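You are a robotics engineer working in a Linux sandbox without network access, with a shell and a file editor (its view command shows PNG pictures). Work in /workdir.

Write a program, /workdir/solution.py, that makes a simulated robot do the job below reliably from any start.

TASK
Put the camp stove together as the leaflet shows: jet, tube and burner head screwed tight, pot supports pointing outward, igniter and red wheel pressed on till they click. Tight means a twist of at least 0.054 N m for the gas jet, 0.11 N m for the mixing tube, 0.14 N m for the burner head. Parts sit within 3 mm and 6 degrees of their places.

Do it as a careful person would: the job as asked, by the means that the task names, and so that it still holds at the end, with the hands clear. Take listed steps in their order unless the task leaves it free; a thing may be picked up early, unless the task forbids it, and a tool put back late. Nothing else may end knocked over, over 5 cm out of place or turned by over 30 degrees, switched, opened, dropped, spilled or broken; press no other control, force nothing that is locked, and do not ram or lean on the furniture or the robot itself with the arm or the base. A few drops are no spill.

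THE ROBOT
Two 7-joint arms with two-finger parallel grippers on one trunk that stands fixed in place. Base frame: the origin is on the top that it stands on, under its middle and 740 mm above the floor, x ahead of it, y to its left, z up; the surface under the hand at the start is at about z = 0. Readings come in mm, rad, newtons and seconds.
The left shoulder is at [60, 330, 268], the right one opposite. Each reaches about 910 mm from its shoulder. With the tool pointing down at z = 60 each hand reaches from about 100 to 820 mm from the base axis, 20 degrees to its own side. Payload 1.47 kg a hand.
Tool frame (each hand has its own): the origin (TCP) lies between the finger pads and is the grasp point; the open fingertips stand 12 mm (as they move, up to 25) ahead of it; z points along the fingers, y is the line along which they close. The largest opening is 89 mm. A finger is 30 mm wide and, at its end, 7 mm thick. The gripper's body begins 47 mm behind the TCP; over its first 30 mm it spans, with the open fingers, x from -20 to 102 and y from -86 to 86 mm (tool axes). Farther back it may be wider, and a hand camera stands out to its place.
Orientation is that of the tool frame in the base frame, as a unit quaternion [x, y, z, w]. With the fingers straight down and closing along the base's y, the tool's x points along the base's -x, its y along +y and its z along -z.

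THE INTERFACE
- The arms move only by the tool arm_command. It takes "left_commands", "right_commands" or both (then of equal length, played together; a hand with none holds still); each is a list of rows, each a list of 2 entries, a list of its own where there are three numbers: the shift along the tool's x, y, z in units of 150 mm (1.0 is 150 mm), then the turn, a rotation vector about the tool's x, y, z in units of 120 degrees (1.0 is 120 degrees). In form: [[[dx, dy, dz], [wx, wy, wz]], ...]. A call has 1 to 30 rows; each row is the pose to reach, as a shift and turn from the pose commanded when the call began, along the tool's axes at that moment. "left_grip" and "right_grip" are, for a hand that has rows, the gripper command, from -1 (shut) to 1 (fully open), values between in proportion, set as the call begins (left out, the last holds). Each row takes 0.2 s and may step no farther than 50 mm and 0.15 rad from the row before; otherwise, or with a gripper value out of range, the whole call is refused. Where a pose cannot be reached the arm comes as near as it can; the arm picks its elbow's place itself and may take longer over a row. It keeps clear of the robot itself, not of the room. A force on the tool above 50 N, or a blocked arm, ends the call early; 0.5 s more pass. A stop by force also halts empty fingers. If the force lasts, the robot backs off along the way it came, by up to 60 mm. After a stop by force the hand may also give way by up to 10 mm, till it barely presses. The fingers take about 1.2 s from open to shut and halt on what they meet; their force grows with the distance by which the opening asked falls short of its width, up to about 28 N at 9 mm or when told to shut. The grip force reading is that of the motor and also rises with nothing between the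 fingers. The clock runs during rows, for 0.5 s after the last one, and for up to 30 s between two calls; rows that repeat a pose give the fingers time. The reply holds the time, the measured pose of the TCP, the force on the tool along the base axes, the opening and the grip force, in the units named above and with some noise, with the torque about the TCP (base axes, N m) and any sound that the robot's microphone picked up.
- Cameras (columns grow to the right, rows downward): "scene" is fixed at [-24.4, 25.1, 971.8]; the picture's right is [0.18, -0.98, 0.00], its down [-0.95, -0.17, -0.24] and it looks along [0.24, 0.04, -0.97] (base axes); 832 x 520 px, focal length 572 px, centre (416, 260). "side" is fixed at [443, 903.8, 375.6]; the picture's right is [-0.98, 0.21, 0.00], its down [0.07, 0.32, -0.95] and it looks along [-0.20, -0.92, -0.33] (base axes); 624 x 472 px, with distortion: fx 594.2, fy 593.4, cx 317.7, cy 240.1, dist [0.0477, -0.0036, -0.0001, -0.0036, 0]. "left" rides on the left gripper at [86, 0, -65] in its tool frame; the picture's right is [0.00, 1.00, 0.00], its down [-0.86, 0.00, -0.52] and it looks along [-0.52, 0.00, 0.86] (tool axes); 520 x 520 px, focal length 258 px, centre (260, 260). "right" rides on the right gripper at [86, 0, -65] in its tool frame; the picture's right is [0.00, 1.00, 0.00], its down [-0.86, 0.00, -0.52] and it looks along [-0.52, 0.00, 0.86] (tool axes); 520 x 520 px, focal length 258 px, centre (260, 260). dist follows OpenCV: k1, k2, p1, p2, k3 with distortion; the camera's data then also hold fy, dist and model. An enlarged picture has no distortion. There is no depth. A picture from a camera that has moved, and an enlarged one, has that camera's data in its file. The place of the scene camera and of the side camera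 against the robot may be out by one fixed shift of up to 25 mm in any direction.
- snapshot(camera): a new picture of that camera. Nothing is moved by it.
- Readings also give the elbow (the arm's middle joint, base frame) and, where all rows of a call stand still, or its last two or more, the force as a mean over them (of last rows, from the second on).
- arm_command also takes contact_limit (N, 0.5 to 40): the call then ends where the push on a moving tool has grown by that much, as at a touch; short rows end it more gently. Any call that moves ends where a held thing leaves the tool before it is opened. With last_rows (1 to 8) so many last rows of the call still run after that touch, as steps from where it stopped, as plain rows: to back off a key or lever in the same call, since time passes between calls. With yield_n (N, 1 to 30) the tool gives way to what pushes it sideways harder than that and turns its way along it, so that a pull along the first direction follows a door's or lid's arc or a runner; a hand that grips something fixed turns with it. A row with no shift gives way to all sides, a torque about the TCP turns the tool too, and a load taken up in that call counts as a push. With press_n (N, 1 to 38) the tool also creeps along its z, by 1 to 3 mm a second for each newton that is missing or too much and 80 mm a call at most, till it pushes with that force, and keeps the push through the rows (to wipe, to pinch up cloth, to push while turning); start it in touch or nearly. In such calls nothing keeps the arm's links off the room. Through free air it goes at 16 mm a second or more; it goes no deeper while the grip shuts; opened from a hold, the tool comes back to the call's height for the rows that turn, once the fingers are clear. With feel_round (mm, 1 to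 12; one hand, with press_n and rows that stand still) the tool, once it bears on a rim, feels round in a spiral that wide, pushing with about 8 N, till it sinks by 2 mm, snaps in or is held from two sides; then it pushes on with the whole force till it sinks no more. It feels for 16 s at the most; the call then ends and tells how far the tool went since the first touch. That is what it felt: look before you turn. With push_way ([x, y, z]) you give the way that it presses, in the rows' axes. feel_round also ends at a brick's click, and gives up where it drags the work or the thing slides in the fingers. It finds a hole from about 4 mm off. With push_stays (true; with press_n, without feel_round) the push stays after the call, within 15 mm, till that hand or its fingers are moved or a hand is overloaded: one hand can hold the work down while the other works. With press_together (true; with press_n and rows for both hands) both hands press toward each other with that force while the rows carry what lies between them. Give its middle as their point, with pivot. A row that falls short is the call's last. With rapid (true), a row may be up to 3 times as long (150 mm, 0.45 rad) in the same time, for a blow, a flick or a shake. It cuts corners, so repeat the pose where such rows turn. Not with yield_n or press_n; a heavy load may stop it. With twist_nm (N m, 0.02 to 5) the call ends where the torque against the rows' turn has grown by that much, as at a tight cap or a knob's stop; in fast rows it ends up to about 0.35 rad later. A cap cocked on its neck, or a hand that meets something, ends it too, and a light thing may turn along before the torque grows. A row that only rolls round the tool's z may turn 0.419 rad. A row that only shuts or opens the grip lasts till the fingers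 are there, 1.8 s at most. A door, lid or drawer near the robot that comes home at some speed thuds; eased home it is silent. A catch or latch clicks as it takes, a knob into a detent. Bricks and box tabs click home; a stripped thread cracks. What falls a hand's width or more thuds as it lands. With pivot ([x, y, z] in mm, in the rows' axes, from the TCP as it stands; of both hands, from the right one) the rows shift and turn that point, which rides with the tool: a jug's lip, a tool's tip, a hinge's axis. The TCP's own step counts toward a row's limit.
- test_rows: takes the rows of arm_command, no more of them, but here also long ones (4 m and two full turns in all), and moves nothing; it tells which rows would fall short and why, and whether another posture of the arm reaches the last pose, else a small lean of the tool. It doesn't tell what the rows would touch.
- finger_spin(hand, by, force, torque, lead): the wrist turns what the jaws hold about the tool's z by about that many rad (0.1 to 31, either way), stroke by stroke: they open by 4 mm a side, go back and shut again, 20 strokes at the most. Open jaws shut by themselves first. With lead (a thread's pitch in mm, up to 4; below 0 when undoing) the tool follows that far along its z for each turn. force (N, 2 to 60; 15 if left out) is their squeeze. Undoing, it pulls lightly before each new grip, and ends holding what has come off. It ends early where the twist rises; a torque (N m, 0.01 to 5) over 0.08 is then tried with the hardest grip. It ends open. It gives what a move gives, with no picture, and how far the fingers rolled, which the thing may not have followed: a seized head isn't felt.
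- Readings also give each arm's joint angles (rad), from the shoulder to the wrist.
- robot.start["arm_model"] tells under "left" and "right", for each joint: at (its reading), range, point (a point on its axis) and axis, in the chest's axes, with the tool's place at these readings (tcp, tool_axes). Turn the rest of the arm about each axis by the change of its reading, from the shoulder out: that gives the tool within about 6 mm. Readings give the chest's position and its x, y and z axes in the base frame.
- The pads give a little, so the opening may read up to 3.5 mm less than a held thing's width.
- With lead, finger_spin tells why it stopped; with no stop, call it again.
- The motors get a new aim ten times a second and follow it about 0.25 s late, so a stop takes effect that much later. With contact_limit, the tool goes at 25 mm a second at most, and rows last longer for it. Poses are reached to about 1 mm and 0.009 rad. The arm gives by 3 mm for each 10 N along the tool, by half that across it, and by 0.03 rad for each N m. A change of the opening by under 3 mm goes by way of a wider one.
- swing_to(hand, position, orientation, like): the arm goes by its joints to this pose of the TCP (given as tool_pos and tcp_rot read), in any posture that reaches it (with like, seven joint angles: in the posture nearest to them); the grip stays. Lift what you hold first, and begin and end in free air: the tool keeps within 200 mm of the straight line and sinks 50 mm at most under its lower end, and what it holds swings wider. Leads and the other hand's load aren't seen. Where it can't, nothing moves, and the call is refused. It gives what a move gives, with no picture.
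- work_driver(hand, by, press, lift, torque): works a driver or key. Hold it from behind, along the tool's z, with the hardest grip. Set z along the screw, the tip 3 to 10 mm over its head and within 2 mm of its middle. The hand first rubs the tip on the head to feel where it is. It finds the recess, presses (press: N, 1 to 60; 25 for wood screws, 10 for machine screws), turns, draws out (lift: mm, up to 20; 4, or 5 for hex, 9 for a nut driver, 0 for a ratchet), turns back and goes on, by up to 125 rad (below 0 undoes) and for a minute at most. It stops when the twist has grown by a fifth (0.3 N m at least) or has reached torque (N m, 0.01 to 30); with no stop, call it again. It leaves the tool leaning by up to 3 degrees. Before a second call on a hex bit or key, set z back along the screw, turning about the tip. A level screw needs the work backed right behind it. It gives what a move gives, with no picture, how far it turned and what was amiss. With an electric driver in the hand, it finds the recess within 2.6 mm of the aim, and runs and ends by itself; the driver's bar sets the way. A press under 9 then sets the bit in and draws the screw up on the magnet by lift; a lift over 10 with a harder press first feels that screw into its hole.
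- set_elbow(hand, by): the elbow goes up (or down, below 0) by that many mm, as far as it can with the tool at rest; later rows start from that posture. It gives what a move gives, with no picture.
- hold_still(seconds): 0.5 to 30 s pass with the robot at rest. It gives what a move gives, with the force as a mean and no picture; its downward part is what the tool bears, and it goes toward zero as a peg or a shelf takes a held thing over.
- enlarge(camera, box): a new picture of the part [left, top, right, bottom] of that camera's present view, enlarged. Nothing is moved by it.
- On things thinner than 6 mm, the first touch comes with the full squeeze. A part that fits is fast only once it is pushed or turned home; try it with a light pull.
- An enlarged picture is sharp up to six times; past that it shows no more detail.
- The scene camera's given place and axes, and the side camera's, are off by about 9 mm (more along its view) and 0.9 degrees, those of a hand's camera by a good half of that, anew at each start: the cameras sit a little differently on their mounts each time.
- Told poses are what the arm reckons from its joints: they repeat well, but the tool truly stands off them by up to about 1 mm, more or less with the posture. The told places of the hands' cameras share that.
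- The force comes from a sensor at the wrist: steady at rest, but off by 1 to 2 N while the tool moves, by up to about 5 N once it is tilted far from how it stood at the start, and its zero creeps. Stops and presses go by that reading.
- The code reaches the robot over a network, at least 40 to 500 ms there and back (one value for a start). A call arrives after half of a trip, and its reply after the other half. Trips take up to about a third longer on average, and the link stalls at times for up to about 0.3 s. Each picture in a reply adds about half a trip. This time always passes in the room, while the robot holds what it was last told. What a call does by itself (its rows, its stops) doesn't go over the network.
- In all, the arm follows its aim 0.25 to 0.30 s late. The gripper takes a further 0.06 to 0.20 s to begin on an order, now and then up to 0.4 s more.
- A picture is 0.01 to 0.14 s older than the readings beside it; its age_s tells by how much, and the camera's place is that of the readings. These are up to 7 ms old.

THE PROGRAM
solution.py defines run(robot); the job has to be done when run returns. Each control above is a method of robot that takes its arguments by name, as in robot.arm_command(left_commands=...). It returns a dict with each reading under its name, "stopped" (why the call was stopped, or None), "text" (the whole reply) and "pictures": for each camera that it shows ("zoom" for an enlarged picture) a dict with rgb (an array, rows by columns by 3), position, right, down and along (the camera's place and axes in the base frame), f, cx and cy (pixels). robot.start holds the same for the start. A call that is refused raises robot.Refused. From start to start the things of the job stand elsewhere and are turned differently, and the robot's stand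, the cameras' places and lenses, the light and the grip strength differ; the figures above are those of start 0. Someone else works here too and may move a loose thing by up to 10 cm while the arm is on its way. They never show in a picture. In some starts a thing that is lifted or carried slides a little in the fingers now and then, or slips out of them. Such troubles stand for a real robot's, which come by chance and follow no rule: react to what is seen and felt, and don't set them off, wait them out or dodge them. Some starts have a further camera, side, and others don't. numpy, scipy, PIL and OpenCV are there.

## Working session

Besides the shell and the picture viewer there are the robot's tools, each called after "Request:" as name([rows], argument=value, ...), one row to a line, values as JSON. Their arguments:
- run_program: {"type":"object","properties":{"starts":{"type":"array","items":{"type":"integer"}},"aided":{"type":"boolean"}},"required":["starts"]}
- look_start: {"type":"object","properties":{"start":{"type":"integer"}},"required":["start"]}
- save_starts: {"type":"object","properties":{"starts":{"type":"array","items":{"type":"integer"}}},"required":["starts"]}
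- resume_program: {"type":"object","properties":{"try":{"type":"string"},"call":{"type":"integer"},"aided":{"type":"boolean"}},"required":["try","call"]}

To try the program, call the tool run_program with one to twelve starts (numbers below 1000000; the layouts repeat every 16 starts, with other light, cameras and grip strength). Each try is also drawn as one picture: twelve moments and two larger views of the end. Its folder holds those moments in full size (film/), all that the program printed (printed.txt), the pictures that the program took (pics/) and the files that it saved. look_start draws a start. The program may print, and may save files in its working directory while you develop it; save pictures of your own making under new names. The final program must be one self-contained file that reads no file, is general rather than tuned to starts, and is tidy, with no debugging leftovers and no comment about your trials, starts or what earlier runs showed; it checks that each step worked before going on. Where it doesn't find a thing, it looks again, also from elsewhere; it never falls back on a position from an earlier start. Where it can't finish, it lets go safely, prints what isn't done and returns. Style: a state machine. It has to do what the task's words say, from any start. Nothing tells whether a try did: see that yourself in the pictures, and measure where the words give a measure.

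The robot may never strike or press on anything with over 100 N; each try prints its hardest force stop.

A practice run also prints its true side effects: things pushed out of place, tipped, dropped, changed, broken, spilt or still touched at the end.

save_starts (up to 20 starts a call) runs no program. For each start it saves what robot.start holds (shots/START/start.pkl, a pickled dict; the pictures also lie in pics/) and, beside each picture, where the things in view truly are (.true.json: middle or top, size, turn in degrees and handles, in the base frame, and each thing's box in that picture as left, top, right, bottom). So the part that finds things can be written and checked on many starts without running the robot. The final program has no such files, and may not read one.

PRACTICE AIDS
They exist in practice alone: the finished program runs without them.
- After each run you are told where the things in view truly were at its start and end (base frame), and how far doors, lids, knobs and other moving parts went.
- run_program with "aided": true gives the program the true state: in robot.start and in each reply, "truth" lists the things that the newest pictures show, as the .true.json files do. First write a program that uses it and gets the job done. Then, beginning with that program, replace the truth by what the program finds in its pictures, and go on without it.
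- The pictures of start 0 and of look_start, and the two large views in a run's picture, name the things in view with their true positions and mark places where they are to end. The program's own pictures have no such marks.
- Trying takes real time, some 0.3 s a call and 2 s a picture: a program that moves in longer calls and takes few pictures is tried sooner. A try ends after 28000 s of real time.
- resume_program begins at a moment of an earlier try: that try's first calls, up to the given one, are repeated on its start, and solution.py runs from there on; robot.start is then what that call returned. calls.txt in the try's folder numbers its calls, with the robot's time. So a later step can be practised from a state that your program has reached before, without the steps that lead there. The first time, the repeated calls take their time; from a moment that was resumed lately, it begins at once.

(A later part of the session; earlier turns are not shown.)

```bash
cd /workdir; cat src/c_vision.py src/e_arm.py
```

```text
# ---------------------------------------------------------------- fitting a shape to the edges in a picture

WORK_AREA = (np.array([300.0, 0.0, 0.0]), 680)


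class View:
    def __init__(self, rgb, camera, f, cx, cy):
        self.rgb, self.camera, self.f = rgb, camera, f
        self.centre = np.array([cx, cy]) - 0.5
        self.size = np.array(rgb.shape[1::-1])
        self.explained, self.covered = np.zeros((2, *rgb.shape[:2]), np.uint8)

    @staticmethod
    def of(picture, camera=None):
        axes = Rotation.from_matrix(np.c_[picture["right"], picture["down"], picture["along"]]).as_matrix()
        return View(np.asarray(picture["rgb"]), camera or Pose(picture["position"], axes),
                    picture["f"], picture["cx"], picture["cy"])

    @cached_property
    def tone(self):
        return cv2.GaussianBlur(np.sqrt(self.rgb.astype(np.float32) / 255), (0, 0), 0.9)

    @cached_property
    def slopes(self):
        return [cv2.Sobel(self.tone, cv2.CV_32F, dx, 1 - dx) / 8 for dx in (1, 0)]

    @cached_property
    def colour(self):
        """The picture's colours relative to the wooden table's, which takes out the light and the colour cast."""
        red, green, blue = cv2.split(np.log(cv2.GaussianBlur(self.rgb.astype(np.float32), (0, 0), 0.7) + 6))
        colour = np.dstack([red - green, green - blue, green])
        rows, columns = np.mgrid[0:self.size[1]:4, 0:self.size[0]:4].reshape(2, -1)
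        some = colour[rows, columns]
        rays = np.c_[np.c_[columns, rows] - self.centre, np.full(len(rows), self.f)] @ self.camera.R.T
        spots = self.camera.p + rays * self.camera.p[2] / np.maximum(-rays[:, 2:], 1e-3)
        wooden = (np.abs(some[:, 0] - 0.16) < 0.16) & (np.abs(some[:, 1] - 0.36) < 0.22) & (some[:, 2] > 4.2)
        weights = (wooden + 1e-6) / (1 + (np.linalg.norm(spots - WORK_AREA[0], axis=1) / 300) ** 6)
        return colour - [weighted_median(channel, weights) for channel in some.T]

    @cached_property
    def bare(self):
        return self.likeness((0, 0, -0.1), (0.07, 0.12, 0.8))

    def likeness(self, colour, slack):
        return np.exp(-np.sum(((self.colour - colour) / slack) ** 2, -1) ** 2 / 2).astype(np.float32)

    def explain(self, points, margin=0.0, flat=False):
        """Marks the part of the picture that a known thing takes up; on a flat one a dropped part may yet lie."""
        points = points[(points - self.camera.p) @ self.camera.axis > 10]
        if len(points):
            hull = cv2.convexHull(self.project(points).clip(-1e4, 1e4).astype(np.int32))
            marks = [(self.explained, margin), (self.covered, margin + 0.025 * np.ptp(points, axis=0).max())]
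            for mask, rim in marks[:1] if flat else marks:
                cv2.fillConvexPoly(mask, hull, 1)
                cv2.polylines(mask, [hull], True, 1, 3 + int(min(2 * rim * self.scale(points.mean(0)), 200)))

    def shrunk(self, factor):
        size = np.round(self.size * factor).astype(int)
        factor = size[0] / self.size[0]
        rgb = cv2.resize(self.rgb, tuple(size), interpolation=cv2.INTER_AREA)
        return View(rgb, self.camera, self.f * factor, *((self.centre + 0.5) * factor))

    def project(self, points):
        local = (np.asarray(points, float) - self.camera.p) @ self.camera.R
        return self.centre + self.f * local[..., :2] / np.maximum(local[..., 2:], 1e-3)

    def scale(self, point):
        return self.f / max((point - self.camera.p) @ self.camera.axis, 1.0)

    def along_sight(self, pose, middle, rise):
        """The pose raised by so much along the line of sight through a thing's middle."""
        sight = pose(middle) - self.camera.p
        return pose.moved(sight * rise / sight[2])

    def contains(self, pixels, margin=0):
        return np.all((pixels > margin) & (pixels < self.size - 1 - margin), -1)

    def read(self, image, points, outside=0.0):
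        """The values of a one-channel image at points in the room."""
        pixels = self.project(points)
        return np.where(self.contains(pixels), sample(image, pixels), outside)


def weighted_median(values, weights):
    order = values.argsort()
    return values[order[np.searchsorted(weights[order].cumsum(), weights.sum() / 2)]]


def sample(image, pixels):
    flat = pixels.reshape(-1, pixels.shape[-2], 2).astype(np.float32)
    out = cv2.remap(image, flat, None, cv2.INTER_LINEAR, borderMode=cv2.BORDER_REPLICATE)
    return out.reshape(pixels.shape[:-1] + image.shape[2:])


def outline(solids, pose, view, blockers=(), gap=7.0):
    """Points and directions of the edges that show; blockers are (solids, pose) of what may stand before them."""
    eye = pose.inverse()(view.camera.p)
    edges = [solid.edges(eye, gap / min(view.scale(pose.p), 20)) for solid in solids]
    points, tangents = (np.vstack(column) for column in zip(*edges))
    keep = view.contains(view.project(pose(points)), 3)
    points, tangents = points[keep], tangents[keep]
    for others, place in [(solids, pose), *blockers]:
        back = place.inverse()
        for solid in others:
            keep = ~solid.hides((back @ pose)(points), back(view.camera.p))
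            points, tangents = points[keep], tangents[keep]
    return points, tangents


def edge_normals(view, pose, points, tangents):
    pixels = view.project(pose(points))
    along = unit(view.project(pose(points + 0.1 * tangents)) - pixels)
    return pixels, along, np.c_[-along[:, 1], along[:, 0]]


def nearest_edges(view, pixels, along, normals, reach):
    steps = np.arange(-reach - 1, reach + 2)
    line = pixels[:, None] + steps[:, None] * normals[:, None]
    profile = sum(sample(view.tone, line + k * along[:, None]) for k in (-2, 0, 2)) / 3
    slope = np.linalg.norm(profile[:, 2:] - profile[:, :-2], axis=2) / 2
    before, here, after = slope[:, :-2], slope[:, 1:-1], slope[:, 2:]
    peaks = np.where((here >= before) & (here > after), here, 0)
    steps = steps[2:-2]
    best = (np.minimum(peaks, 0.03) * np.exp(-0.5 * (steps / (0.6 * reach)) ** 2)).argmax(1)
    a, b, c, peak = (values[np.arange(len(best)), best] for values in (before, here, after, peaks))
    offset = steps[best] + np.clip(0.5 * (a - c) / np.minimum(a - 2 * b + c, -1e-9), -0.5, 0.5)
    return offset, np.clip((peak - 0.003) / 0.007, 0, 1)


def refine(solids, pose, view, spread, blockers=(), reaches=(8, 6, 4, 3, 3)):
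    """Moves the pose onto the edges, within the spread of each of its six freedoms; gives the share that matches."""
    spread = np.array(spread, float)
    free = np.flatnonzero(spread)
    start, quality = pose, 0.0
    for reach in reaches:
        points, tangents = outline(solids, pose, view, blockers)
        if len(points) < 8:
            return pose, 0.0
        pixels, along, normals = edge_normals(view, pose, points, tangents)
        offsets, weights = nearest_edges(view, pixels, along, normals, reach)
        nudged = [view.project((pose @ Pose.step(np.eye(6)[k] * 1e-4))(points)) for k in free]
        rows = np.stack([np.sum((u - pixels) * normals, 1) / 1e-4 for u in nudged], 1)
        stiffness = 9 / spread[free] ** 2
        drift = (start.inverse() @ pose).vector()[free]
        step = np.zeros(6)
        for _ in range(8):
            weight = weights / (1 + ((offsets - rows @ step[free]) / max(0.7, reach / 4)) ** 2)
            step[free] = np.linalg.solve(rows.T @ (rows * weight[:, None]) + np.diag(stiffness),
                                         rows.T @ (weight * offsets) - stiffness * drift)
        pose = pose @ Pose.step(step)
        quality = float(np.mean(weights * (np.abs(offsets - rows @ step[free]) < 1.2)))
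    return pose, quality


def edge_score(view, pixels, normals):
    gx, gy = (sample(slope, pixels) for slope in view.slopes)
    across = np.linalg.norm(gx * normals[..., :1] + gy * normals[..., 1:], axis=-1)
    along = np.linalg.norm(gy * normals[..., :1] - gx * normals[..., 1:], axis=-1)
    return (np.tanh((across - along).clip(0) / 0.025) * view.contains(pixels)).mean(-1)


def search(solids, poses, view, shifts, blockers=(), keep=3):
    """The best few of the poses, each tried at all of the shifts."""
    found = []
    for pose in poses:
        points, tangents = outline(solids, pose, view, blockers, gap=4.0)
        if len(points) < 8:
            continue
        pick = np.linspace(0, len(points) - 1, min(len(points), 250)).astype(int)
        _, _, normals = edge_normals(view, pose, points[pick], tangents[pick])
        score = edge_score(view, view.project(pose(points[pick]) + shifts[:, None]), normals)
        for _ in range(keep):
            k = score.argmax()
            found.append((score[k], pose.moved(shifts[k])))
            score[np.linalg.norm(shifts - shifts[k], axis=1) < 1.5] = -1
    return [pose for _, pose in sorted(found, key=lambda item: -item[0])[:keep]]


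def locate(solids, poses, view, radius, spread, blockers=(), along=((1, 0, 0), (0, 1, 0)), steps=16):
    """The pose and quality of the best fit within a radius, along the given ways, of one of the poses."""
    step = max(0.35, radius / steps)
    grid = np.stack(np.meshgrid(*[ticks(-radius, radius, step)] * len(along)), -1).reshape(-1, len(along))
    shifts = grid[np.linalg.norm(grid, axis=1) <= radius] @ np.array(along)
    coarse = view.shrunk(np.clip(1.3 / (step * view.scale(poses[0].p)), 0.1, 1.0))
    fits = []
    for pose in search(solids, poses, coarse, shifts, blockers):
        pose, _ = refine(solids, pose, coarse, spread, blockers, (4, 3, 3))
        fits.append(refine(solids, pose, view, spread, blockers))
    return max(fits, key=lambda fit: fit[1], default=(poses[0], 0.0))


# ---------------------------------------------------------------- one arm with its gripper and camera

FLIP = Pose.turn(x=math.pi)
FULL_OPENING = 88.9
STEEP = 40 * DEG        # a hand that leans by less counts as pointing down
CAMERA_TILT = math.atan2(0.5177, 0.8556)
CAMERA_MOUNT = Pose((86, 0, -65)) @ Pose.turn(y=-CAMERA_TILT) @ Pose.turn(z=90 * DEG)


class Blocked(Exception):
    """A move was refused, fell short or met something."""


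class Struck(Blocked):
    """A move was stopped by a hard knock."""


class Lost(Exception):
    """The part is no longer in the fingers."""


def downward(point, yaw):
    return Pose.flat(*point, yaw) @ FLIP


def hand_yaw(tool):
    return bearing(tool.R[:, 1]) + 90 * DEG


def lean_of(tool):
    return angle_between(tool.axis, -UP)


def fingertips(opening):
    """How far ahead of the TCP the fingertips stand; they swing on links."""
    return math.sqrt(55 ** 2 - (opening / 2 - 9) ** 2) - 29.9


def hand_prisms(opening):
    """The room that the hand takes: rows of least and most x, least and most |y| and most z, open toward the wrist."""
    tip, side = fingertips(opening), opening / 2
    return np.array([(-15, 15, side, side + 8, tip), (-16, 16, side, side + 15, tip - 18),
                     (-19, 19, side, side + 43, tip - 38), (-20, 20, 0, 45, -47), (-45, 45, 0, 66, -77),
                     (60, 104, 0, 18, -47), (-70, 70, 0, 70, -170)])


def hand_heights(tool, opening):
    """How high over the table each piece of a hand is, for a hand that leans about its y."""
    x0, x1, _, _, z1 = hand_prisms(opening).T
    return tool.p[2] + np.minimum(x0 * tool.R[2, 0], x1 * tool.R[2, 0]) + z1 * tool.R[2, 2]


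def hand_gaps(tool, opening, cloud):
    """The distance between each piece of the hand at this pose and a cloud of points."""
    x, y, z = tool.inverse()(cloud).T
    x0, x1, y0, y1, z1 = hand_prisms(opening).T[..., None]
    outside = [np.maximum(x0 - x, x - x1), np.maximum(y0 - np.abs(y), np.abs(y) - y1), z - z1]
    return np.sqrt(sum(d.clip(0) ** 2 for d in outside).min(1, initial=60 ** 2))


class Arm:
    def __init__(self, robot, side, readings):
        self.robot, self.side, self.readings = robot, side, readings
        self.outward = 1 if side == "left" else -1
        self.shoulder = np.array(robot.start["arm_model"][side]["point"][0]) * (1, 1, 0)
        self.aim = self.pose
        self.mount = CAMERA_MOUNT
        self.load = None
        self.sounds = ""
        self.squeezing = False
        self.park_at(self.polar(self.pose)[1] + self.outward * 25 * DEG)

    def park_at(self, azimuth):
        self.parking = self.at_polar(240, azimuth, 480, -self.outward * 90 * DEG)
        self.parked = False

    def park_away_from(self, point):
        while span(self.parking.p - point) < 240 and self.outward * self.polar(self.parking)[1] < 80 * DEG:
            self.park_at(self.polar(self.parking)[1] + self.outward * 10 * DEG)

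    def reading(self, name):
        return self.readings[f"{self.side}_{name}"]

    @property
    def pose(self):
        return Pose(self.reading("tool_pos"), Rotation.from_quat(self.reading("tcp_rot")).as_matrix())

    @property
    def opening(self):
        return self.reading("gripper_width")

    @property
    def twist(self):
        """The torque against a clockwise turn of the hand that points down."""
        return self.reading("wrist_torque")[2]

    def polar(self, tool):
        """Radius, azimuth and height about the shoulder, and the hand's yaw from the azimuth."""
        offset = tool.p - self.shoulder
        return np.array([span(offset), bearing(offset), offset[2], wrap(hand_yaw(tool) - bearing(offset))])

    def at_polar(self, radius, azimuth, height, roll):
        return downward(self.shoulder + heading(azimuth) * radius + UP * height, azimuth + roll)

    def posture(self, tool):
        """The joint angles with the elbow upright, and the distance from shoulder to wrist."""
        upper, fore = 297.7, 351.2
        flange = tool((0, 0, -247)) - self.shoulder - 268 * UP
        hinge = unit(np.cross(UP, flange))
        for _ in range(6):
            offset = unit(np.cross(tool.axis, hinge))
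            wrist = flange - 76 * offset
            azimuth, stretch = bearing(wrist), np.linalg.norm(wrist)
            bend = math.acos(np.clip((stretch ** 2 - upper ** 2 - fore ** 2) / (2 * upper * fore), -1, 1))
            lift = angle_between(unit(wrist), UP) - math.atan2(fore * math.sin(bend), upper + fore * math.cos(bend))
            lift, bend = lift - 0.1773, bend + 0.3998
            across = heading(azimuth + 90 * DEG)
            forearm = heading(azimuth) * math.sin(lift + bend) + UP * math.cos(lift + bend)
            square = np.cross(forearm, tool.axis)
            hinge = unit(hinge * 0.2 + square * math.copysign(1, square @ across + 0.5))
        joints = [-azimuth, lift, 0, bend, -turn_about(forearm, across, hinge), turn_about(hinge, forearm, tool.axis),
                  -turn_about(tool.axis, offset, tool.R[:, 0])]
        return np.multiply(joints, [self.outward, 1] * 3 + [self.outward]), stretch

    def reaches(self, tool):
        radius, _, _, roll = self.polar(tool)
        flange = span(tool((0, 0, -247)) - self.shoulder)
        if flange < (192 if abs(roll) < 135 * DEG else 215) or radius < min(145, 100 + abs(roll) / DEG):
            return False
        joints, stretch = self.posture(tool)
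        return stretch <= 634 and (lean_of(tool) < STEEP or joints[5] > 45 * DEG and abs(joints[6]) < 168 * DEG)

    def call(self, control, **arguments):
        try:
            reply = getattr(self.robot, control)(**arguments)
        except self.robot.Refused as refusal:
            raise Blocked(f"{control} was refused: {refusal}")
        self.readings.update(reply)
        self.sounds += "".join(line for line in reply["text"].splitlines() if line.startswith("heard"))
        return reply["stopped"] or ""

    def distance_to(self, goal):
        return np.linalg.norm((goal.inverse() @ self.pose).vector() * (1, 1, 1, 70, 70, 70))

    def check_move(self, trouble):
        if self.distance_to(self.aim) > 3:
            self.aim = self.pose
        if self.load and self.opening < 1:
            raise Lost(f"the {self.load.kind.name} has left the fingers")
        if trouble:
            raise (Struck if "passed its limit" in trouble else Blocked)(trouble)

    def follow(self, path, opening=None, **options):
        """Plays the poses as rows. Tells whether the touch or twist asked for in the options ended them."""
        if opening is not None:
            options[f"{self.side}_grip"] = float(np.clip(2 * opening / FULL_OPENING - 1, -1, 1))
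        for first in range(0, len(path), 30):
            start, poses = self.aim, path[first:first + 30]
            steps = [(start.inverse() @ pose).vector() for pose in poses]
            rows = [[(step[:3] / 150).tolist(), (step[3:] / (120 * DEG)).tolist()] for step in steps]
            stop = self.call("arm_command", **{f"{self.side}_commands": rows}, **options)
            touched = "as much as was asked" in stop
            if touched:
                way = unit(poses[-1].p - start.p)
                self.aim = Pose(start.p + way * ((self.pose.p - start.p) @ way), self.pose.R)
            else:
                self.aim = self.pose if stop or "press_n" in options else poses[-1]
            asked_for = touched or "torque grew" in stop
            self.check_move("" if asked_for else stop)
            if asked_for:
                return True
        return False

    def line(self, goal, step=45, **options):
        for tolerance in (3, 7):
            start = self.aim
            way = (start.inverse() @ goal).vector()
            count = max(1, math.ceil(max(np.linalg.norm(way[:3]) / step, np.linalg.norm(way[3:]) / 0.13)))
            touched = self.follow([start @ Pose.step(way * (k + 1) / count) for k in range(count)], **options)
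            if touched or self.distance_to(goal) <= tolerance:
                return touched
        raise Blocked("the arm fell short")

    def roll(self, angle, step=0.41, pause=0, **options):
        """Turns about the tool's axis; clockwise from above is positive."""
        count = max(1, math.ceil(abs(angle) / step))
        turns = [0] * pause + [angle * (k + 1) / count for k in range(count)]
        return self.follow([self.aim @ Pose.turn(z=turn) for turn in turns], **options)

    def stay(self, rows=1, **options):
        self.follow([self.aim] * rows, **options)

    def set_fingers(self, opening):
        if opening > 0:
            self.load = None
        self.stay(opening=opening)
        self.aim = self.pose if self.squeezing else self.aim
        self.squeezing = opening == 0

    def centre_on(self, point):
        """Takes out the sideways error with which the arm has come to rest over a point."""
        for _ in range(2):
            error = (point - self.pose.p) * (1, 1, 0)
            if span(error) < 0.5:
                break
            self.follow([self.aim.moved(error)] * 2)

    def swing(self, goal):
        """Close to its shoulder the arm only gets down with the elbow swung out, and that goes to one side alone."""
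        like = self.posture(goal)[0].clip(-3, 3)
        like[2] = -60 * DEG * (self.posture(goal.at_height(30))[0][3] > 179 * DEG)
        self.parked = False
        stop = self.call("swing_to", hand=self.side, position=goal.p.tolist(),
                         orientation=Rotation.from_matrix(goal.R).as_quat().tolist(), like=like.tolist())
        self.aim = self.pose if stop else goal
        self.check_move(stop)

    def look(self, point, size):
        """A picture, from rest, of a patch of about this size around a point."""
        self.stay()
        camera = self.pose @ self.mount
        x, y, depth = camera.inverse()(point)
        scale = 257.7 / max(depth, 20)
        half = int(np.clip(scale * size / 2, 44, 260))
        u, v = (int(np.clip(260 + scale * offset, half, 520 - half)) for offset in (x, y))
        reply = self.robot.enlarge(camera=self.side, box=[u - half, v - half, u + half, v + half])
        return View.of(reply["pictures"]["zoom"], camera)

    def fingers(self):
        """The fingers, as something that hides things from the camera."""
        tip, side = fingertips(self.opening), self.opening / 2
        return [box(-15.5, 15.5, y, y + 13, tip - 70, tip + 0.5) for y in (side, -side - 13)], self.pose

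    def hand_clouds(self):
        tip, side = fingertips(self.opening), self.opening / 2
        return [self.pose(rectangle(-17, 17, y * side, y * (side + 14), tip + 2)
                          + rectangle(-22, 22, y * (side - 10), y * (side + 50), -47)) for y in (1, -1)] + [
            self.pose(rectangle(-45, 30, -90, 90, -47) + rectangle(-70, 30, -70, 70, -300))]
```

```bash
cd /workdir; cat src/a_geo.py; cat dev/x6.py; cat dev/wrap.py; cat build.sh; cat dev/f.sh
```

```text
"""Puts the camp stove together: looks for the parts, fits them in the leaflet's order and checks each one.

Lengths are in mm, angles in rad, forces in N and torques in N m.
"""
import math
from contextlib import suppress
from dataclasses import dataclass
from enum import Enum, auto
from functools import cached_property
from itertools import product

import cv2
import numpy as np
from scipy.optimize import least_squares
from scipy.spatial import KDTree
from scipy.spatial.transform import Rotation

# ---------------------------------------------------------------- geometry

UP = np.array([0.0, 0.0, 1.0])
DEG = math.pi / 180


def unit(v):
    v = np.asarray(v, float)
    return v / np.maximum(np.linalg.norm(v, axis=-1, keepdims=True), 1e-12)


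def wrap(angle):
    return (angle + math.pi) % math.tau - math.pi


def heading(angle):
    return np.array([math.cos(angle), math.sin(angle), 0.0])


def bearing(v):
    return math.atan2(v[1], v[0])


def span(v):
    """The length of a vector as seen from above."""
    return math.hypot(v[0], v[1])


def angle_between(a, b):
    return math.acos(np.clip(a @ b, -1, 1))


def turn_about(axis, a, b):
    """The signed angle from a to b about an axis."""
    return math.atan2(np.cross(a, b) @ axis, a @ b - (a @ axis) * (b @ axis))


def ticks(a, b, gap):
    return np.linspace(a, b, max(2, math.ceil(np.linalg.norm(np.subtract(b, a)) / gap) + 1))


class Pose:
    def __init__(self, p=(0, 0, 0), R=None):
        self.p = np.array(p, float)
        self.R = np.eye(3) if R is None else np.array(R, float)

    @staticmethod
    def flat(x, y, z=0.0, yaw=0.0):
        return Pose((x, y, z), Rotation.from_rotvec(UP * yaw).as_matrix())

    @staticmethod
    def step(v):
        return Pose(v[:3], Rotation.from_rotvec(v[3:]).as_matrix())

    @staticmethod
    def turn(x=0.0, y=0.0, z=0.0):
        return Pose.step([0, 0, 0, x, y, z])

    def __matmul__(self, other):
        return Pose(self.R @ other.p + self.p, self.R @ other.R)

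    def __call__(self, points):
        return np.asarray(points, float) @ self.R.T + self.p

    def inverse(self):
        return Pose(-self.R.T @ self.p, self.R.T)

    def moved(self, shift):
        return Pose(self.p + shift, self.R)

    def at_height(self, z):
        return self.moved(UP * (z - self.p[2]))

    def vector(self):
        return np.r_[self.p, Rotation.from_matrix(self.R).as_rotvec()]

    @property
    def yaw(self):
        return bearing(self.R[:, 0])

    @property
    def axis(self):
        return self.R[:, 2]


class Lathe:
    """A solid of revolution, given by its (radius, height) profile."""

    def __init__(self, profile, at=(0, 0), smooth=()):
        self.profile = np.array(profile, float)
        self.at = np.array([at[0], at[1], 0.0])
        self.creases = [k for k, (r, _) in enumerate(profile) if r > 0 and k not in smooth]

    def surface(self, gap):
        rings = np.vstack([ticks(a, b, gap) for a, b in zip(self.profile, self.profile[1:])])
        return self.at + np.array([heading(a) * r + UP * z for r, z in rings
                                   for a in np.linspace(0, math.tau, 1 + int(math.tau * r / gap), endpoint=False)])

    def edges(self, eye, gap):
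        eye = eye - self.at
        points, tangents = [], []
        for r, z in self.profile[self.creases]:
            a = np.linspace(0, math.tau, max(16, int(math.tau * r / gap)), endpoint=False)
            points.append(np.c_[r * np.cos(a), r * np.sin(a), np.full_like(a, z)])
            tangents.append(np.c_[-np.sin(a), np.cos(a), np.zeros_like(a)])
        for (r0, z0), (r1, z1) in zip(self.profile, self.profile[1:]):
            if abs(z1 - z0) < 0.3:
                continue
            cos = (r0 + (r1 - r0) * (eye[2] - z0) / (z1 - z0)) / max(span(eye), 1e-6)
            if abs(cos) >= 1:
                continue
            n = max(1, int(math.hypot(r1 - r0, z1 - z0) / gap))
            t = (np.arange(n)[:, None] + 0.5) / n
            for side in (-1, 1):
                out = heading(bearing(eye) + side * math.acos(cos))
                along = out * (r1 - r0) + UP * (z1 - z0)
                points.append(out * r0 + UP * z0 + t * along)
                tangents.append(np.tile(unit(along), (n, 1)))
        return np.vstack(points) + self.at, np.vstack(tangents)

    def hides(self, points, eye):
        p, d = points - self.at, unit(eye - points)
        hidden = np.zeros(len(p), bool)
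        with np.errstate(all="ignore"):
            for (r0, z0), (r1, z1) in zip(self.profile, self.profile[1:]):
                if abs(z1 - z0) < 1e-6:
                    t = (z0 - p[:, 2]) / d[:, 2]
                    r = np.hypot(p[:, 0] + t * d[:, 0], p[:, 1] + t * d[:, 1])
                    hidden |= (t > 0.3) & (r > min(r0, r1)) & (r < max(r0, r1))
                    continue
                slope = (r1 - r0) / (z1 - z0)
                r, grow = r0 + slope * (p[:, 2] - z0), slope * d[:, 2]
                a = d[:, 0] ** 2 + d[:, 1] ** 2 - grow ** 2
                b = p[:, 0] * d[:, 0] + p[:, 1] * d[:, 1] - r * grow
                root = np.sqrt(b * b - a * (p[:, 0] ** 2 + p[:, 1] ** 2 - r * r))
                for t in ((-b - root) / a, (-b + root) / a):
                    z = p[:, 2] + t * d[:, 2]
                    hidden |= (t > 0.3) & (z > min(z0, z1)) & (z < max(z0, z1))
        return hidden


class Block:
    """A convex solid between two matching polygons; lines are the edges that show in a picture."""

    def __init__(self, bottom, top, pose=None, lines=None):
        pose = pose or Pose()
        self.low, self.high = low, high = pose(bottom), pose(top)
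        nxt = np.roll(np.arange(len(low)), -1)
        self.lines = (np.concatenate([np.stack(pair, 1) for pair in ((low, low[nxt]), (high, high[nxt]), (low, high))])
                      if lines is None else pose(np.reshape(lines, (-1, 2, 3))))
        cap = np.cross(low[1] - low[0], low[2] - low[1])
        self.normals = unit(np.vstack([np.cross(low[nxt] - low, high - low), cap, cap]))
        anchors = np.vstack([low, low[0], high[0]])
        self.normals *= np.sign(np.sum(self.normals * (anchors - (low + high).mean(0) / 2), 1))[:, None]
        self.offsets = np.sum(self.normals * anchors, 1)

    def surface(self, gap):
        rims = list(ticks(self.low, self.high, gap * math.sqrt(len(self.low))))
        for cap in (self.low, self.high):
            rims += list(ticks(cap, np.broadcast_to(cap.mean(0), cap.shape), gap * 3))
        return np.vstack([ticks(a, b, gap) for rim in rims for a, b in ring_of(list(rim))])

    def edges(self, eye, gap):
        points, tangents = [np.zeros((0, 3))], [np.zeros((0, 3))]
        for a, b in self.lines:
            n = max(1, int(np.linalg.norm(b - a) / gap))
            points.append(a + (np.arange(n)[:, None] + 0.5) / n * (b - a))
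            tangents.append(np.tile(unit(b - a), (n, 1)))
        return np.vstack(points), np.vstack(tangents)

    def hides(self, points, eye):
        rate = unit(eye - points) @ self.normals.T
        rate[np.abs(rate) < 1e-9] = 1e-9
        t = (self.offsets - 0.02 - points @ self.normals.T) / rate
        enter = np.where(rate < 0, t, 0).max(1).clip(0)
        leave = np.where(rate > 0, t, np.inf).min(1)
        return leave > enter + 0.1


def rectangle(x0, x1, y0, y1, z):
    return [(x0, y0, z), (x1, y0, z), (x1, y1, z), (x0, y1, z)]


def hexagon(r, z):
    return [heading(k * 60 * DEG) * r + UP * z for k in range(6)]


def ring_of(corners):
    return list(zip(corners, corners[1:] + corners[:1]))


def box(x0, x1, y0, y1, z0, z1, pose=None, lines=None):
    return Block(rectangle(x0, x1, y0, y1, z0), rectangle(x0, x1, y0, y1, z1), pose, lines)


def plate(polygon, thickness, lines=None):
    return Block([(x, -thickness / 2, z) for x, z in polygon], [(x, thickness / 2, z) for x, z in polygon], lines=lines)


def surface_of(solids, gap):
    points = np.vstack([solid.surface(gap) for solid in solids])
    return points[np.unique(np.round(points / (0.7 * gap)), axis=0, return_index=True)[1]]



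def run(robot):
    job = _S['job'] = Job(_Robot(robot))
    rng = np.random.default_rng(int(abs(robot.start["left_tool_pos"][0]) * 10) + 1)
    try:
        state = State.SURVEY
        while state is not State.APPROACH:
            state = getattr(job, state.name.lower())()
        for t in job.table.things:
            if t.kind in ORDER and t.kind is not SUPPORT: t.done = True
        while state is not State.CARRY:
            state = getattr(job, state.name.lower())()
        arm, part = job.arm, job.part
        rise = rng.uniform(10, 115); side = rng.uniform(0, 25) * (rng.random() < 0.7)
        print(f"drop from {30 + rise:.0f} aside {side:.0f}")
        way = unit((job.table.base.pose.p - arm.aim.p) * (1, 1, 0))
        arm.line(arm.aim.moved(UP * rise + way * side))
        spot = arm.aim.at_height(0).p
        with suppress(Blocked, Lost): arm.line(arm.aim.moved(UP * 30 + way * side), step=10, opening=10)
        arm.load = None; arm.squeezing = False; part.lose(); job.last_seen = spot
        job.get_clear(); arm.set_fingers(FULL_OPENING); job.look_around(spot, 200)
        job.inspect = lambda: State.DONE
        job.survey = job.next
        job.run()
    except Exception:
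        _log(_tb.format_exc()); builtins.print(_tb.format_exc())
    builtins.print("clock", job.robot.last["clock"], "calls", _S['n'])
_S['limit']=330


# ================= development logging (not part of the final program)
import builtins, time as _time, traceback as _tb
np.set_printoptions(precision=1, suppress=True, linewidth=220)
_LOG = open("log.txt", "w")
_S = dict(n=0, clock=0, truth=[], pic=0, job=None)
def _log(*a):
    builtins.print(*a, file=_LOG); _LOG.flush()
def print(*a):
    builtins.print(f"[{_S['n']}]", *a); _log("PRINT", *a)
class _Robot:
    def __init__(self, r):
        self._r = r; self.start = r.start; self.Refused = r.Refused; self.last = dict(r.start)
    def __getattr__(self, name):
        def call(**kw):
            if _S['n'] > _S.get('limit', 1300): raise RuntimeError("call limit")
            try:
                rep = getattr(self._r, name)(**kw)
            except self._r.Refused as e:
                _S['n'] += 1
                _log(f"  {_S['n']} {name} REFUSED {e} {kw if name!='arm_command' else ''}"); raise
            _S['n'] += 1
            self.last.update(rep)
            if rep.get("truth"): _S['truth'] = rep["truth"]
            if name in ("enlarge", "snapshot"): return rep
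            side = kw.get("hand") or ("left" if "left_commands" in kw else "right")
            g = lambda k: self.last[f"{side}_{k}"]
            R = Rotation.from_quat(g("tcp_rot")).as_matrix()
            opts = {k.replace(side + "_", ""): (len(v) if k.endswith("commands") else round(v, 2) if isinstance(v, float) else v) for k, v in kw.items() if k not in ("hand", "position", "orientation", "like")}
            heard = [l for l in rep["text"].splitlines() if l.startswith("heard")]
            _log(f"  {_S['n']} t={self.last['clock']:.0f} {side[0]} {name[:5]} {' '.join(f'{k[:5]}={v}' for k, v in opts.items())} p={np.array(g('tool_pos'))} yaw={math.degrees(bearing(R[:,0])):.0f} tilt={math.degrees(angle_between(R[:,2],-UP)):.1f} F={np.array(g('contact_force'))} Tz={g('wrist_torque')[2]:.3f} w={g('gripper_width')} j7={math.degrees(g('joint angles')[6]):.0f} j3={math.degrees(g('joint angles')[2]):.0f} {(rep['stopped'] or '')[:90]} {heard or ''}")
            return rep
        return call
def _wrap_state(name):
    f = getattr(Job, name)
    def g(self):
        _log(f"== {name.upper()} {self.part.kind.name if self.part else ''} effort={self.effort}")
        t = _time.process_time()
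        try:
            return f(self)
        finally:
            _log(f"   (cpu {_time.process_time()-t:.1f})")
    setattr(Job, name, g)
for _st in State:
    if hasattr(Job, _st.name.lower()): _wrap_state(_st.name.lower())
def _truth_for(kind, pose):
    ts = [t for t in _S['truth'] if t.get('name') == kind.name]
    if not ts: return ""
    mid = pose(kind.middle)
    t = min(ts, key=lambda t: np.linalg.norm(np.array(t.get('centre', t.get('top'))) - mid))
    return f" ERR={mid - np.array(t.get('centre', t.get('top')))}"
_KINDS = [BASE, REST, PEG_BLOCK, LEAFLET, *dict.fromkeys(ORDER)]
def _save(view, items, tag):
    im = view.rgb[..., ::-1].copy()
    for solids, pose, bl in items:
        for u in view.project(pose(outline(solids, pose, view, bl, 5)[0])):
            cv2.circle(im, (int(round(u[0])), int(round(u[1]))), 1, (0, 255, 0), -1)
    cv2.imwrite(f"ov_{_S['n']:03d}_{tag}.jpg", im, [cv2.IMWRITE_JPEG_QUALITY, 80])
_locate = locate
def locate(solids, poses, view, radius, spread, blockers=(), **kw):
    pose, q = _locate(solids, poses, view, radius, spread, blockers, **kw)
    if kw.get("steps", 16) > 8:
        kind = next(k for k in _KINDS if k.solids is solids)
        _log(f"   [{_S['n']}] fit {kind.name} q={q:.2f} p={pose.p} yaw={pose.yaw/DEG:.1f} tilt={angle_between(pose.axis, UP)/DEG:.1f} moved={pose.p-poses[0].p}{_truth_for(kind, pose)}")
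        _save(view, [(solids, pose, blockers)], kind.name.split()[-1])
    return pose, q
_update = Table.update
def _upd(self, view, area, only_missing=False):
    seen = _update(self, view, area, only_missing)
    _log(f"   [{_S['n']}] seen: " + "; ".join(f"{t.kind.name} {t.pose.p[:2]}{_truth_for(t.kind, t.pose)}" for t in seen), "| missing:", [t.kind.name for t in self.missing()])
    _save(view, [(t.kind.solids, t.pose, ()) for t in self.things if t.known], "table")
    return seen
Table.update = _upd
_plan_pick = Job.plan_pick
def _pp(self, parts):
    _plan_pick(self, parts)
    a, t = self.pick.arm, self.pick.tool
    r = a.polar(t)
    _log(f"   pick {self.part.kind.name} {a.side} cost={self.pick.cost:.1f} p={t.p} r={r[0]:.0f} roll={r[3]/DEG:.0f} lean={angle_between(t.axis,-UP)/DEG:.0f} push={np.array(self.pick.push)}")
Job.plan_pick = _pp
def run(robot):
    job = _S['job'] = Job(_Robot(robot))
    try:
        job.run()
    except Exception:
        _log(_tb.format_exc()); builtins.print(_tb.format_exc())
    builtins.print("clock", job.robot.last["clock"], "calls", _S['n'])
#!/bin/bash
# build.sh [dev] [extra files]: concatenates the sources into solution.py
cd /workdir
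cat src/*.py > solution.py
if [ "$1" = dev ]; then shift; cat dev/wrap.py "$@" >> solution.py; fi
python3 -m py_compile solution.py && python3 -m pyflakes solution.py 2>/dev/null | head
wc -l solution.py
f () 
{ 
    bash dev/lg.sh $1 $2 $3 400 | grep -E 'PRINT|pick|seen|STOP|fit pot|== (NUDGE|GRASP|SEARCH)' | sed -E 's/pot support/S/g; s/slotted rest/R/g; s/(peg block|igniter|gas jet|valve wheel|stove base|air collar|burner head|mixing tube|wind guard) \[[^;|]*;?//g' | cut -c1-160
}
```

```bash
cd /workdir; cat dev/w.py dev/env.py dev/pic.py; ls; ls tries 2>/dev/null | tail -14; ls -d */028* | head -14
```

```text
exec(open('/workdir/dev/env.py').read())
class Fake:
    def __init__(s,st): s.start=pickle.load(open(f'/workdir/shots/{st}/start.pkl','rb'))
def setpose(a,P): a.readings[a.side+'_tool_pos']=P.p; a.readings[a.side+'_tcp_rot']=Rotation.from_matrix(P.R).as_quat(); a.aim=P
def world(s,parked=True):
    r=Fake(s); rd=dict(r.start); arms=[Arm(r,h,rd) for h in('left','right')]
    if parked:
        for a in arms: setpose(a,a.parking)
    return arms,Table(arms)
def truthworld(s):
    arms,tb=world(s); t=T(s)
    for th in tb.things:
        if th.on is None: th.place=true_pose(t[th.kind.name][0])
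    return arms,tb
import sys,json,pickle,glob,os,time
sys.path.insert(0,'/workdir/dev'); from truth import things
exec(''.join(open(f).read() for f in sorted(glob.glob('/workdir/src/*.py'))))
np.set_printoptions(precision=2,suppress=True,linewidth=200)
def load(f):
    f=f.replace('.png',''); j=json.load(open(f+'.json')); j['rgb']=cv2.imread(f+'.png')[...,::-1].copy(); return View.of(j)
def T(s):
    o={}
    for t in things(s%16): o.setdefault(t['name'],[]).append(t)
    return o
def true_pose(t):
    c=np.array(t['centre'],float); a=math.radians(t['yaw'])
    if t['name']=='stove base': a-=math.pi/2; c=c-15.3*heading(a)
    if t['name']=='gas jet': a-=math.pi/2
    return Pose.flat(c[0],c[1],0,a)
def draw(v,items,name=None,scale=1):
    im=cv2.resize(np.clip(v.rgb[...,::-1]*1.1,0,255).astype(np.uint8),None,fx=scale,fy=scale)
    for solids,pose,bl in items:
        for u in v.project(pose(outline(solids,pose,v,bl,3/scale)[0])): im[int(round((u[1]+.5)*scale-.5)),int(round((u[0]+.5)*scale-.5))]=(0,255,0)
    if name: cv2.imwrite(name,im)
    return im
STARTS=[1,2,3,4,5,6,7,9,11,13,14,15]
import glob,sys
def pic(run,n):
    calls=[l.split() for l in open(f'/workdir/runs/{run}/calls.txt')]
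    shots=[int(c[0]) for c in calls if c[-1] in('enlarge','snapshot')]
    pics=sorted(f for f in glob.glob(f'/workdir/runs/{run}/pics/*.png') if '/000_' not in f)
    k=next(i for i,s in enumerate(shots) if s>=n)
    return pics[k]
if __name__=='__main__':
    print(' '.join(pic(a.split(':')[0],int(n)) for a in sys.argv[1:] for n in a.split(':')[1].split(',')))
__pycache__
build.sh
dev
pics
runs
shots
solution.py
src
start0
runs/028_start32
runs/028_start33
runs/028_start34
runs/028_start35
runs/028_start36
runs/028_start37
runs/028_start38
runs/028_start40
runs/028_start42
runs/028_start43
runs/028_start44
runs/028_start47
```

```bash
cd /workdir; for s in 32 37 38 44 40 35; do echo "== $s"; grep -nE '^\s+\[[0-9]+\] (seen|fit pot)' runs/028_start$s/log.txt | sed -E 's/pot support/S/g; s/slotted rest/R/g; s/(peg block|igniter|gas jet|valve wheel|stove base|air collar|burner head|mixing tube|wind guard) \[[^;|]*;?//g' | grep seen | cut -c1-150 | head -24; done; cat runs/028_start44/pics/$(ls runs/028_start44/pics | grep json | sed -n 12p)
```

```text
== 32
4:   [3] seen:  R [ 269.5 -130.5];        | missing: []
52:   [34] seen: R [ 261.  -143.1] ERR=[-1.  -5.1 -0.2];  | missing: []
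76:   [50] seen: R [ 261.  -140.7] ERR=[-1.  -2.7 -0.2];   S [ 179.8 -127.4] ERR=[-0.2  1.3 -8.5] | missing: []
84:   [54] seen:   S [ 178.3 -134.8] ERR=[ 2.6 -2.7 -2.1] | missing: []
94:   [58] seen: R [ 260.7 -139.2] ERR=[-1.3 -1.2 -0.2];  S [ 255.9 -157.5] ERR=[ 4.  15.6 -7.8] | missing: []
144:   [86] seen: R [ 260.6 -139. ] ERR=[-1.4 -0.  -0.2];   S [ 199.9 -192.3] ERR=[-0.5 23.4 -2.5] | missing: []
192:   [116] seen: R [ 261.4 -139.4] ERR=[-0.6 -0.4 -0.2];   S [ 197.4 -187.1] ERR=[ 36.4 -22.2  -6.4] | missing: []
244:   [150] seen: R [ 261.3 -139.4] ERR=[-0.7 -0.4 -0.1];   S [ 179.1 -132.7] ERR=[-0.3  0.2 -6.6] | missing: []
294:   [182] seen: R [ 261.2 -139.3] ERR=[-0.8 -0.3 -0.2];  S [ 177.  -136.2] ERR=[-0.4 -1.7 -4.1] | missing: []
356:   [219] seen: R [ 263.3 -139.2] ERR=[ 1.3 -0.2 -0.2];  S [ 177.5 -135.4] ERR=[-0.6 -1.3 -5. ] | missing: []
402:   [246] seen: R [ 261.6 -140. ] ERR=[-0.4 -1.  -0.2];  S [ 177.5 -135. ] ERR=[-0.7 -1.2 -4.8] | missing: []
444:   [274] seen: R [ 254.6 -140. ] ERR=[-7.4 -1.  -0.2];  S [ 215.7 -137.5] ERR=[-0.9 -1.3 -1.1] | missing: []
452:   [277] seen: R [ 265.6 -139.1] ERR=[ 3.6 -0.1 -0.2];  S [ 216.3 -138.4] ERR=[ 0.3 -2.1 -0.2] | missing: []
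479:   [291] seen: R [ 261.3 -139.2] ERR=[-0.7 -0.2 -0.2];  S [ 211.9 -135.2] ERR=[-1.4  0.4 -2. ] | missing: []
504:   [308] seen:  S [ 208.  -153.3] ERR=[ 1.3 -1.3  1.7] | missing: []
512:   [311] seen: R [ 264.9 -138.4] ERR=[ 2.9  0.6 -0.2];  S [ 206.1 -152.7] ERR=[-0.7 -0.8 -0.4] | missing: []
529:   [323] seen: R [ 264.9 -138.2] ERR=[ 2.9  0.8 -0.2];  S [ 233.  -164.3] ERR=[-1.5  0.5  1.3] | missing: []
538:   [327] seen: R [ 261.4 -139.1] ERR=[-0.6 -0.1 -0.2]; S [ 232.3 -165.2] ERR=[-2.  0. -0.] | missing: []
== 37
4:   [3] seen:  R [ 295.9 -144.8];       | missing: ['mixing tube']
52:   [34] seen: R [ 286.6 -133.2] ERR=[-1.4 -4.2 -0.2]; | missing: ['mixing tube']
78:   [52] seen: R [ 287.3 -133.7] ERR=[-0.7 -4.7 -0.2];   S [ 214.7 -134. ] ERR=[ -3.8 -21.9  28. ] | missing: ['mixing tube']
86:   [56] seen: R [ 286.4 -133.4] ERR=[-1.6 -4.4 -0.2]; | missing: ['mixing tube']
104:   [66] seen: R [ 286.7 -128.7] ERR=[-1.3  0.3 -0.2]; | missing: ['mixing tube']
121:   [75] seen: R [ 286.9 -129.1] ERR=[-1.1 -0.1 -0.2]; | missing: ['mixing tube']
138:   [84] seen: R [ 286.4 -128.5] ERR=[-1.6  0.5 -0.2]; | missing: ['mixing tube']
160:   [97] seen: R [ 287.3 -128. ] ERR=[-0.7  1.  -0.2];   S [213.1 -75.6] ERR=[-0.7  1.9 -4.6] | missing: ['mixing tube']
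169:   [101] seen: R [ 293.1 -128.5] ERR=[ 5.1  0.5 -0.2];  S [ 369.8 -218.1] ERR=[  4.6 -51.7 -33.4] | missing: ['mixing tube']
218:   [132] seen: R [ 286.9 -132.9] ERR=[-0.1 -3.9 -0.2];  S [172.1 -99.6] ERR=[ -4.7  40.1 -20.9] | missing: ['mixing tube']
269:   [165] seen: R [ 286.8 -129.4] ERR=[-0.2 -0.4 -0.2];  S [192.8 -88.3] ERR=[ -9.9  -8.2 -14.9] | missing: ['mixing tube']
321:   [199] seen: R [ 285.9 -128.5] ERR=[-1.1  0.5 -0.2];  S [213.6 -82.2] ERR=[ 1.1 -4.6 -6.6] | missing: ['mixing tube']
337:   [204] seen: S [200.7 -86.9] ERR=[-6.6 -8.6 -9.2] | missing: ['mixing tube']
489:   [298] seen: R [ 286.5 -129.1] ERR=[-0.5 -0.1 -0.1];  S [ 248.7 -187.2] ERR=[ 32.9  -7.1 -17.3] | missing: ['mixing tube']
531:   [321] seen: R [ 289.  -128.4] ERR=[ 2.   0.6 -0.2];  S [216.1 -85.1] ERR=[ 0.1 -1.7  0.7] | missing: ['mixing tube']
== 38
4:   [3] seen:  R [ 500.  -497.3];        | missing: []
52:   [34] seen: R [ 486.1 -501.9] ERR=[ 2.1 -2.9 -0.2]; | missing: []
77:   [51] seen: R [ 486.2 -502.4] ERR=[ 2.2 -3.4 -0.2];  S [ 428.2 -546.1] ERR=[ 12.9 -22.   29. ] | missing: []
85:   [55] seen: R [ 486.4 -496.3] ERR=[ 2.4  2.7 -0.2]; | missing: []
133:   [84] seen: R [ 486.7 -502.7] ERR=[ 2.7 -3.7 -0.2]; | missing: []
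151:   [94] seen: R [ 485.1 -501.1] ERR=[ 1.1 -2.1 -0.2]; | missing: []
169:   [103] seen: R [ 486.  -502.2] ERR=[ 2.  -3.2 -0.2]; | missing: []
188:   [113] seen: R [ 483.8 -499.3] ERR=[-0.2 -0.3 -0.2]; | missing: []
206:   [123] seen: R [ 486.1 -501.5] ERR=[ 2.1 -2.5 -0.2];  S [ 390.4 -503. ] ERR=[ 0.6 -2.7 -3.4] | missing: []
257:   [156] seen: R [ 486.  -501.7] ERR=[ 2.  -2.7 -0.2];  S [ 385.6 -554.8] ERR=[  1.9   1.6 -10.3] | missing: []
308:   [189] seen: R [ 483.5 -498.8] ERR=[-0.5  0.2 -0.2];  S [ 392.5 -532.7] ERR=[ 0.  30.7 -4. ] | missing: []
317:   [193] seen: R [ 483.4 -499. ] ERR=[-0.6  0.  -0.2]; | missing: ['S']
323:   [195] seen: S [ 425.4 -542.6] ERR=[ 10.1 -18.5  29. ] | missing: []
332:   [199] seen: R [ 486.2 -502.9] ERR=[ 2.2 -3.9 -0.2]; | missing: []
350:   [209] seen: R [ 484.9 -500.9] ERR=[ 0.9 -1.9 -0.2]; | missing: []
368:   [218] seen: R [ 485.7 -502.3] ERR=[ 1.7 -3.3 -0.2]; | missing: []
387:   [229] seen: R [ 483.2 -498.8] ERR=[-0.8  0.2 -0.2]; | missing: []
402:   [237] seen: S [ 527.6 -441.8] ERR=[112.3  82.3  29. ] | missing: []
411:   [241] seen: R [ 486.9 -496. ] ERR=[ 2.9  3.  -0.2]; | missing: []
429:   [251] seen: R [ 489.9 -493.1] ERR=[ 5.9  5.9 -0.2]; | missing: []
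448:   [261] seen: R [ 483.  -499.1] ERR=[-1.  -0.1 -0.2]; | missing: []
467:   [272] seen: R [ 486.2 -496.6] ERR=[ 2.2  2.4 -0.2]; | missing: []
484:   [281] seen: S [ 494.1 -475.4] ERR=[78.8 48.8 29. ] | missing: []
493:   [285] seen: R [ 483.6 -498.9] ERR=[-0.4  0.1 -0.2]; | missing: []
== 44
4:   [3] seen:  R [ 379.2 -229.4];        | missing: []
52:   [34] seen: R [ 384.2 -218.4] ERR=[-0.8 -2.4 -0.2];  | missing: []
78:   [52] seen: R [ 380.  -216.2] ERR=[-5.   0.8 -0.2];   S [ 416.7 -303.9] ERR=[ -3.5 -18.2   4.6] | missing: []
86:   [56] seen: R [ 383.7 -218.4] ERR=[-1.3 -1.4 -0.2];  | missing: []
134:   [85] seen: R [ 385.4 -216.3] ERR=[ 0.4  0.7 -0.2];   S [ 434.1 -287.6] ERR=[ 3.4  1.3 -4. ] | missing: []
184:   [117] seen: R [ 385.2 -216.1] ERR=[ 0.2  0.9 -0.2];   S [ 441.8 -294.5] ERR=[ 5.9 -5.3  3. ] | missing: []
234:   [149] seen: R [ 389.3 -217.9] ERR=[ 5.3 -0.9 -0.2]; S [ 450.8 -202.8] ERR=[-0.8 -4.3  3.6] | missing: []
357:   [223] seen: R [ 385.1 -216.3] ERR=[ 0.1  0.7 -0.2];  S [ 450.2 -199.9] ERR=[ 1.2 -2.3 -0.3] | missing: []
395:   [245] seen: R [ 390.2 -218.1] ERR=[ 5.2 -1.1 -0.2]; S [ 453.7 -197.1] ERR=[2.1 1.4 1.6] | missing: []
453:   [278] seen: S [ 428.8 -290.6] ERR=[15.4 -8.8 -3.5] | missing: []
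490:   [300] seen: S [   4.9 -239.9] ERR=[-168.  -267.9  -56.4] | missing: []
501:   [304] seen: R [ 385.2 -218.4] | missing: ['S']
506:   [305] seen: S [ -10.3 -241.2] ERR=[-181.9 -246.4  -54.8] | missing: []
515:   [309] seen:  | missing: []
522:   [311] seen: S [   9.9 -235.1] ERR=[-250.5 -254.4  -36.1] | missing: []
531:   [315] seen:  | missing: []
538:   [317] seen: S [ 281.2 -213.7] ERR=[-113.7   13.    13.7] | missing: []
547:   [321] seen: R [ 384.7 -216. ] ERR=[-0.3  1.  -0.2]; | missing: []
== 40
4:   [3] seen:  R [ 208.6 -182.7];        | missing: []
52:   [34] seen: R [ 214.  -191.1] ERR=[ 0.  -4.1 -0.2]; | missing: []
76:   [50] seen: R [ 214.5 -187.5] ERR=[ 0.5  0.5 -0.2]; S [ 142.  -189.9] ERR=[-2.2  6.2 -8. ] | missing: []
84:   [54] seen: R [ 214.3 -187.3] ERR=[ 0.3  0.7 -0.2] | missing: []
142:   [94] seen: R [ 213.6 -187.2] ERR=[-0.4  0.8 -0.2]; | missing: ['S']
190:   [124] seen: R [ 214.2 -186.8] ERR=[ 0.2  1.2 -0.2]; | missing: ['S']
257:   [166] seen: R [ 213.9 -187.1] ERR=[-0.1  0.9 -0.2]; | missing: ['S']
305:   [196] seen: S [ 210.2 -155.2] ERR=[ -97.  -211.7  -45.4] | missing: []
314:   [200] seen: R [ 213.8 -187.7] ERR=[ 0.8  0.3 -0.2] | missing: []
321:   [202] seen: S [ 122.2 -147.4] ERR=[-121.3 -228.8  -41.4] | missing: []
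330:   [206] seen: R [ 213.9 -187.7] ERR=[ 0.9  0.3 -0.1] | missing: []
337:   [208] seen: S [ 283.2 -166.1] ERR=[ -68.9 -190.    -3. ] | missing: []
346:   [212] seen: R [ 214.  -187.1] ERR=[ 1.   0.9 -0.2]; | missing: []
363:   [221] seen: R [ 213.7 -186.6] ERR=[ 0.7  1.4 -0.2]; | missing: []
382:   [231] seen: R [ 214.9 -185.9] ERR=[ 1.9  2.1 -0.2]; | missing: []
400:   [240] seen: R [ 215.2 -186.4] ERR=[ 2.2  1.6 -0.2]; | missing: []
415:   [248] seen: S [ 229.6 -227.5] ERR=[ -82.6 -220.6  -46.7] | missing: []
424:   [252] seen: R [ 214.4 -190.8] ERR=[ 1.4 -2.8 -0.2];   S [ 206.8 -227.5] ERR=[-101.9 -233.5  -45.2] | missing: []
433:   [256] seen: R [ 213.1 -186.5] ERR=[ 0.1  1.5 -0.2];   | missing: ['S']
439:   [258] seen:  | missing: ['S']
443:   [262] seen: S [ 282.9 -136.6] ERR=[ -26.3 -184.3  -45.3] | missing: []
454:   [266] seen: R [ 212.4 -187.1] ERR=[-0.6  0.9 -0.2];  | missing: ['S']
460:   [268] seen: S [217.2 116. ] ERR=[-22.   37.  -44.2] | missing: []
469:   [272] seen:  | missing: []
== 35
4:   [3] seen:  R [ 132.7 -177. ];        | missing: []
52:   [34] seen: R [ 139.7 -163.7] ERR=[-1.3  0.3 -0.2]; | missing: []
76:   [50] seen: R [ 140.3 -163.3] ERR=[-0.7  0.7 -0.2];  S [ 121.1 -140.9] ERR=[ 7.2 13.2 -0.4] | missing: []
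83:   [53] seen: R [ 140.6 -163.6] ERR=[-0.4  0.4 -0.2];  S [ 121.4 -143.3] ERR=[14.2  9.   6.5] | missing: []
129:   [81] seen: R [ 140.6 -163.9] ERR=[-0.4  0.1 -0.2];  S [ 109.5 -142.7] ERR=[ 4.2  8.8 -2.8] | missing: []
181:   [115] seen: R [ 140.5 -164. ] ERR=[ 0.5 -0.  -0.2];  S [ 105.7 -141.8] ERR=[ 2.2  9.3 -3.2] | missing: []
233:   [149] seen: R [ 140.1 -164.2] ERR=[ 0.1 -0.2 -0.2];  S [ 112.8 -149.9] ERR=[ 1.5  3.3 -5.3] | missing: []
248:   [157] seen: R [ 140.4 -164.5] ERR=[ 0.4 -0.5 -0.2];  S [ 116.3 -143.8] ERR=[ 5.4  9.1 -3.6] | missing: []
309:   [193] seen: R [ 139.8 -163.5] ERR=[-0.2  0.5 -0.2]; S [ 110.  -149.4] ERR=[ 0.6  3.  -4.1] | missing: []
329:   [208] seen: R [ 140.2 -163.7] ERR=[ 0.2  0.3 -0.2]; S [  60.2 -152.2] ERR=[-0.3  1.9  0.7] | missing: []
337:   [211] seen:  S [  58.2 -149.7] ERR=[-0.3  4.7  1.6] | missing: []
357:   [226] seen: R [ 136.3 -163.3] ERR=[-3.7  0.7 -0.2];  S [  20.2 -155.3] ERR=[-0.2  1.2 -0. ] | missing: []
366:   [230] seen: S [  20.4 -155. ] ERR=[-0.5  1.1 -0.2] | missing: []
384:   [243] seen: R [ 140.  -163.9] ERR=[-0.   0.1 -0.2]; S [ -23.5 -176.8] ERR=[-1.3  1.1  0.4] | missing: []
392:   [246] seen: R [ 139.9 -164.4] ERR=[-0.1 -0.4 -0.2]; S [ -23. -177.] ERR=[-1.   0.7 -0.1] | missing: []
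440:   [277] seen: R [ 140.5 -164.7] ERR=[ 0.5 -0.7 -0.2]; S [ -49.9 -186.8] ERR=[-0.2  1.4  0.1] | missing: []
448:   [280] seen: S [ -50.1 -187.1] ERR=[-0.4  1.  -0.2] | missing: []
482:   [303] seen: S [ -64.8 -186.6] ERR=[-0.1  2.6  0.9] | missing: []
491:   [307] seen: S [ -65.1 -187.4] ERR=[-0.7  1.4 -0.1] | missing: []
{"position": [287.9, 145.3, 204.0], "right": [0.9011, -0.4336, -0.0028], "down": [-0.3696, -0.7714, 0.518], "along": [-0.2267, -0.4658, -0.8554], "f": 432.3, "cx": 233.2, "cy": 328.8, "age_s": 0.044}
```

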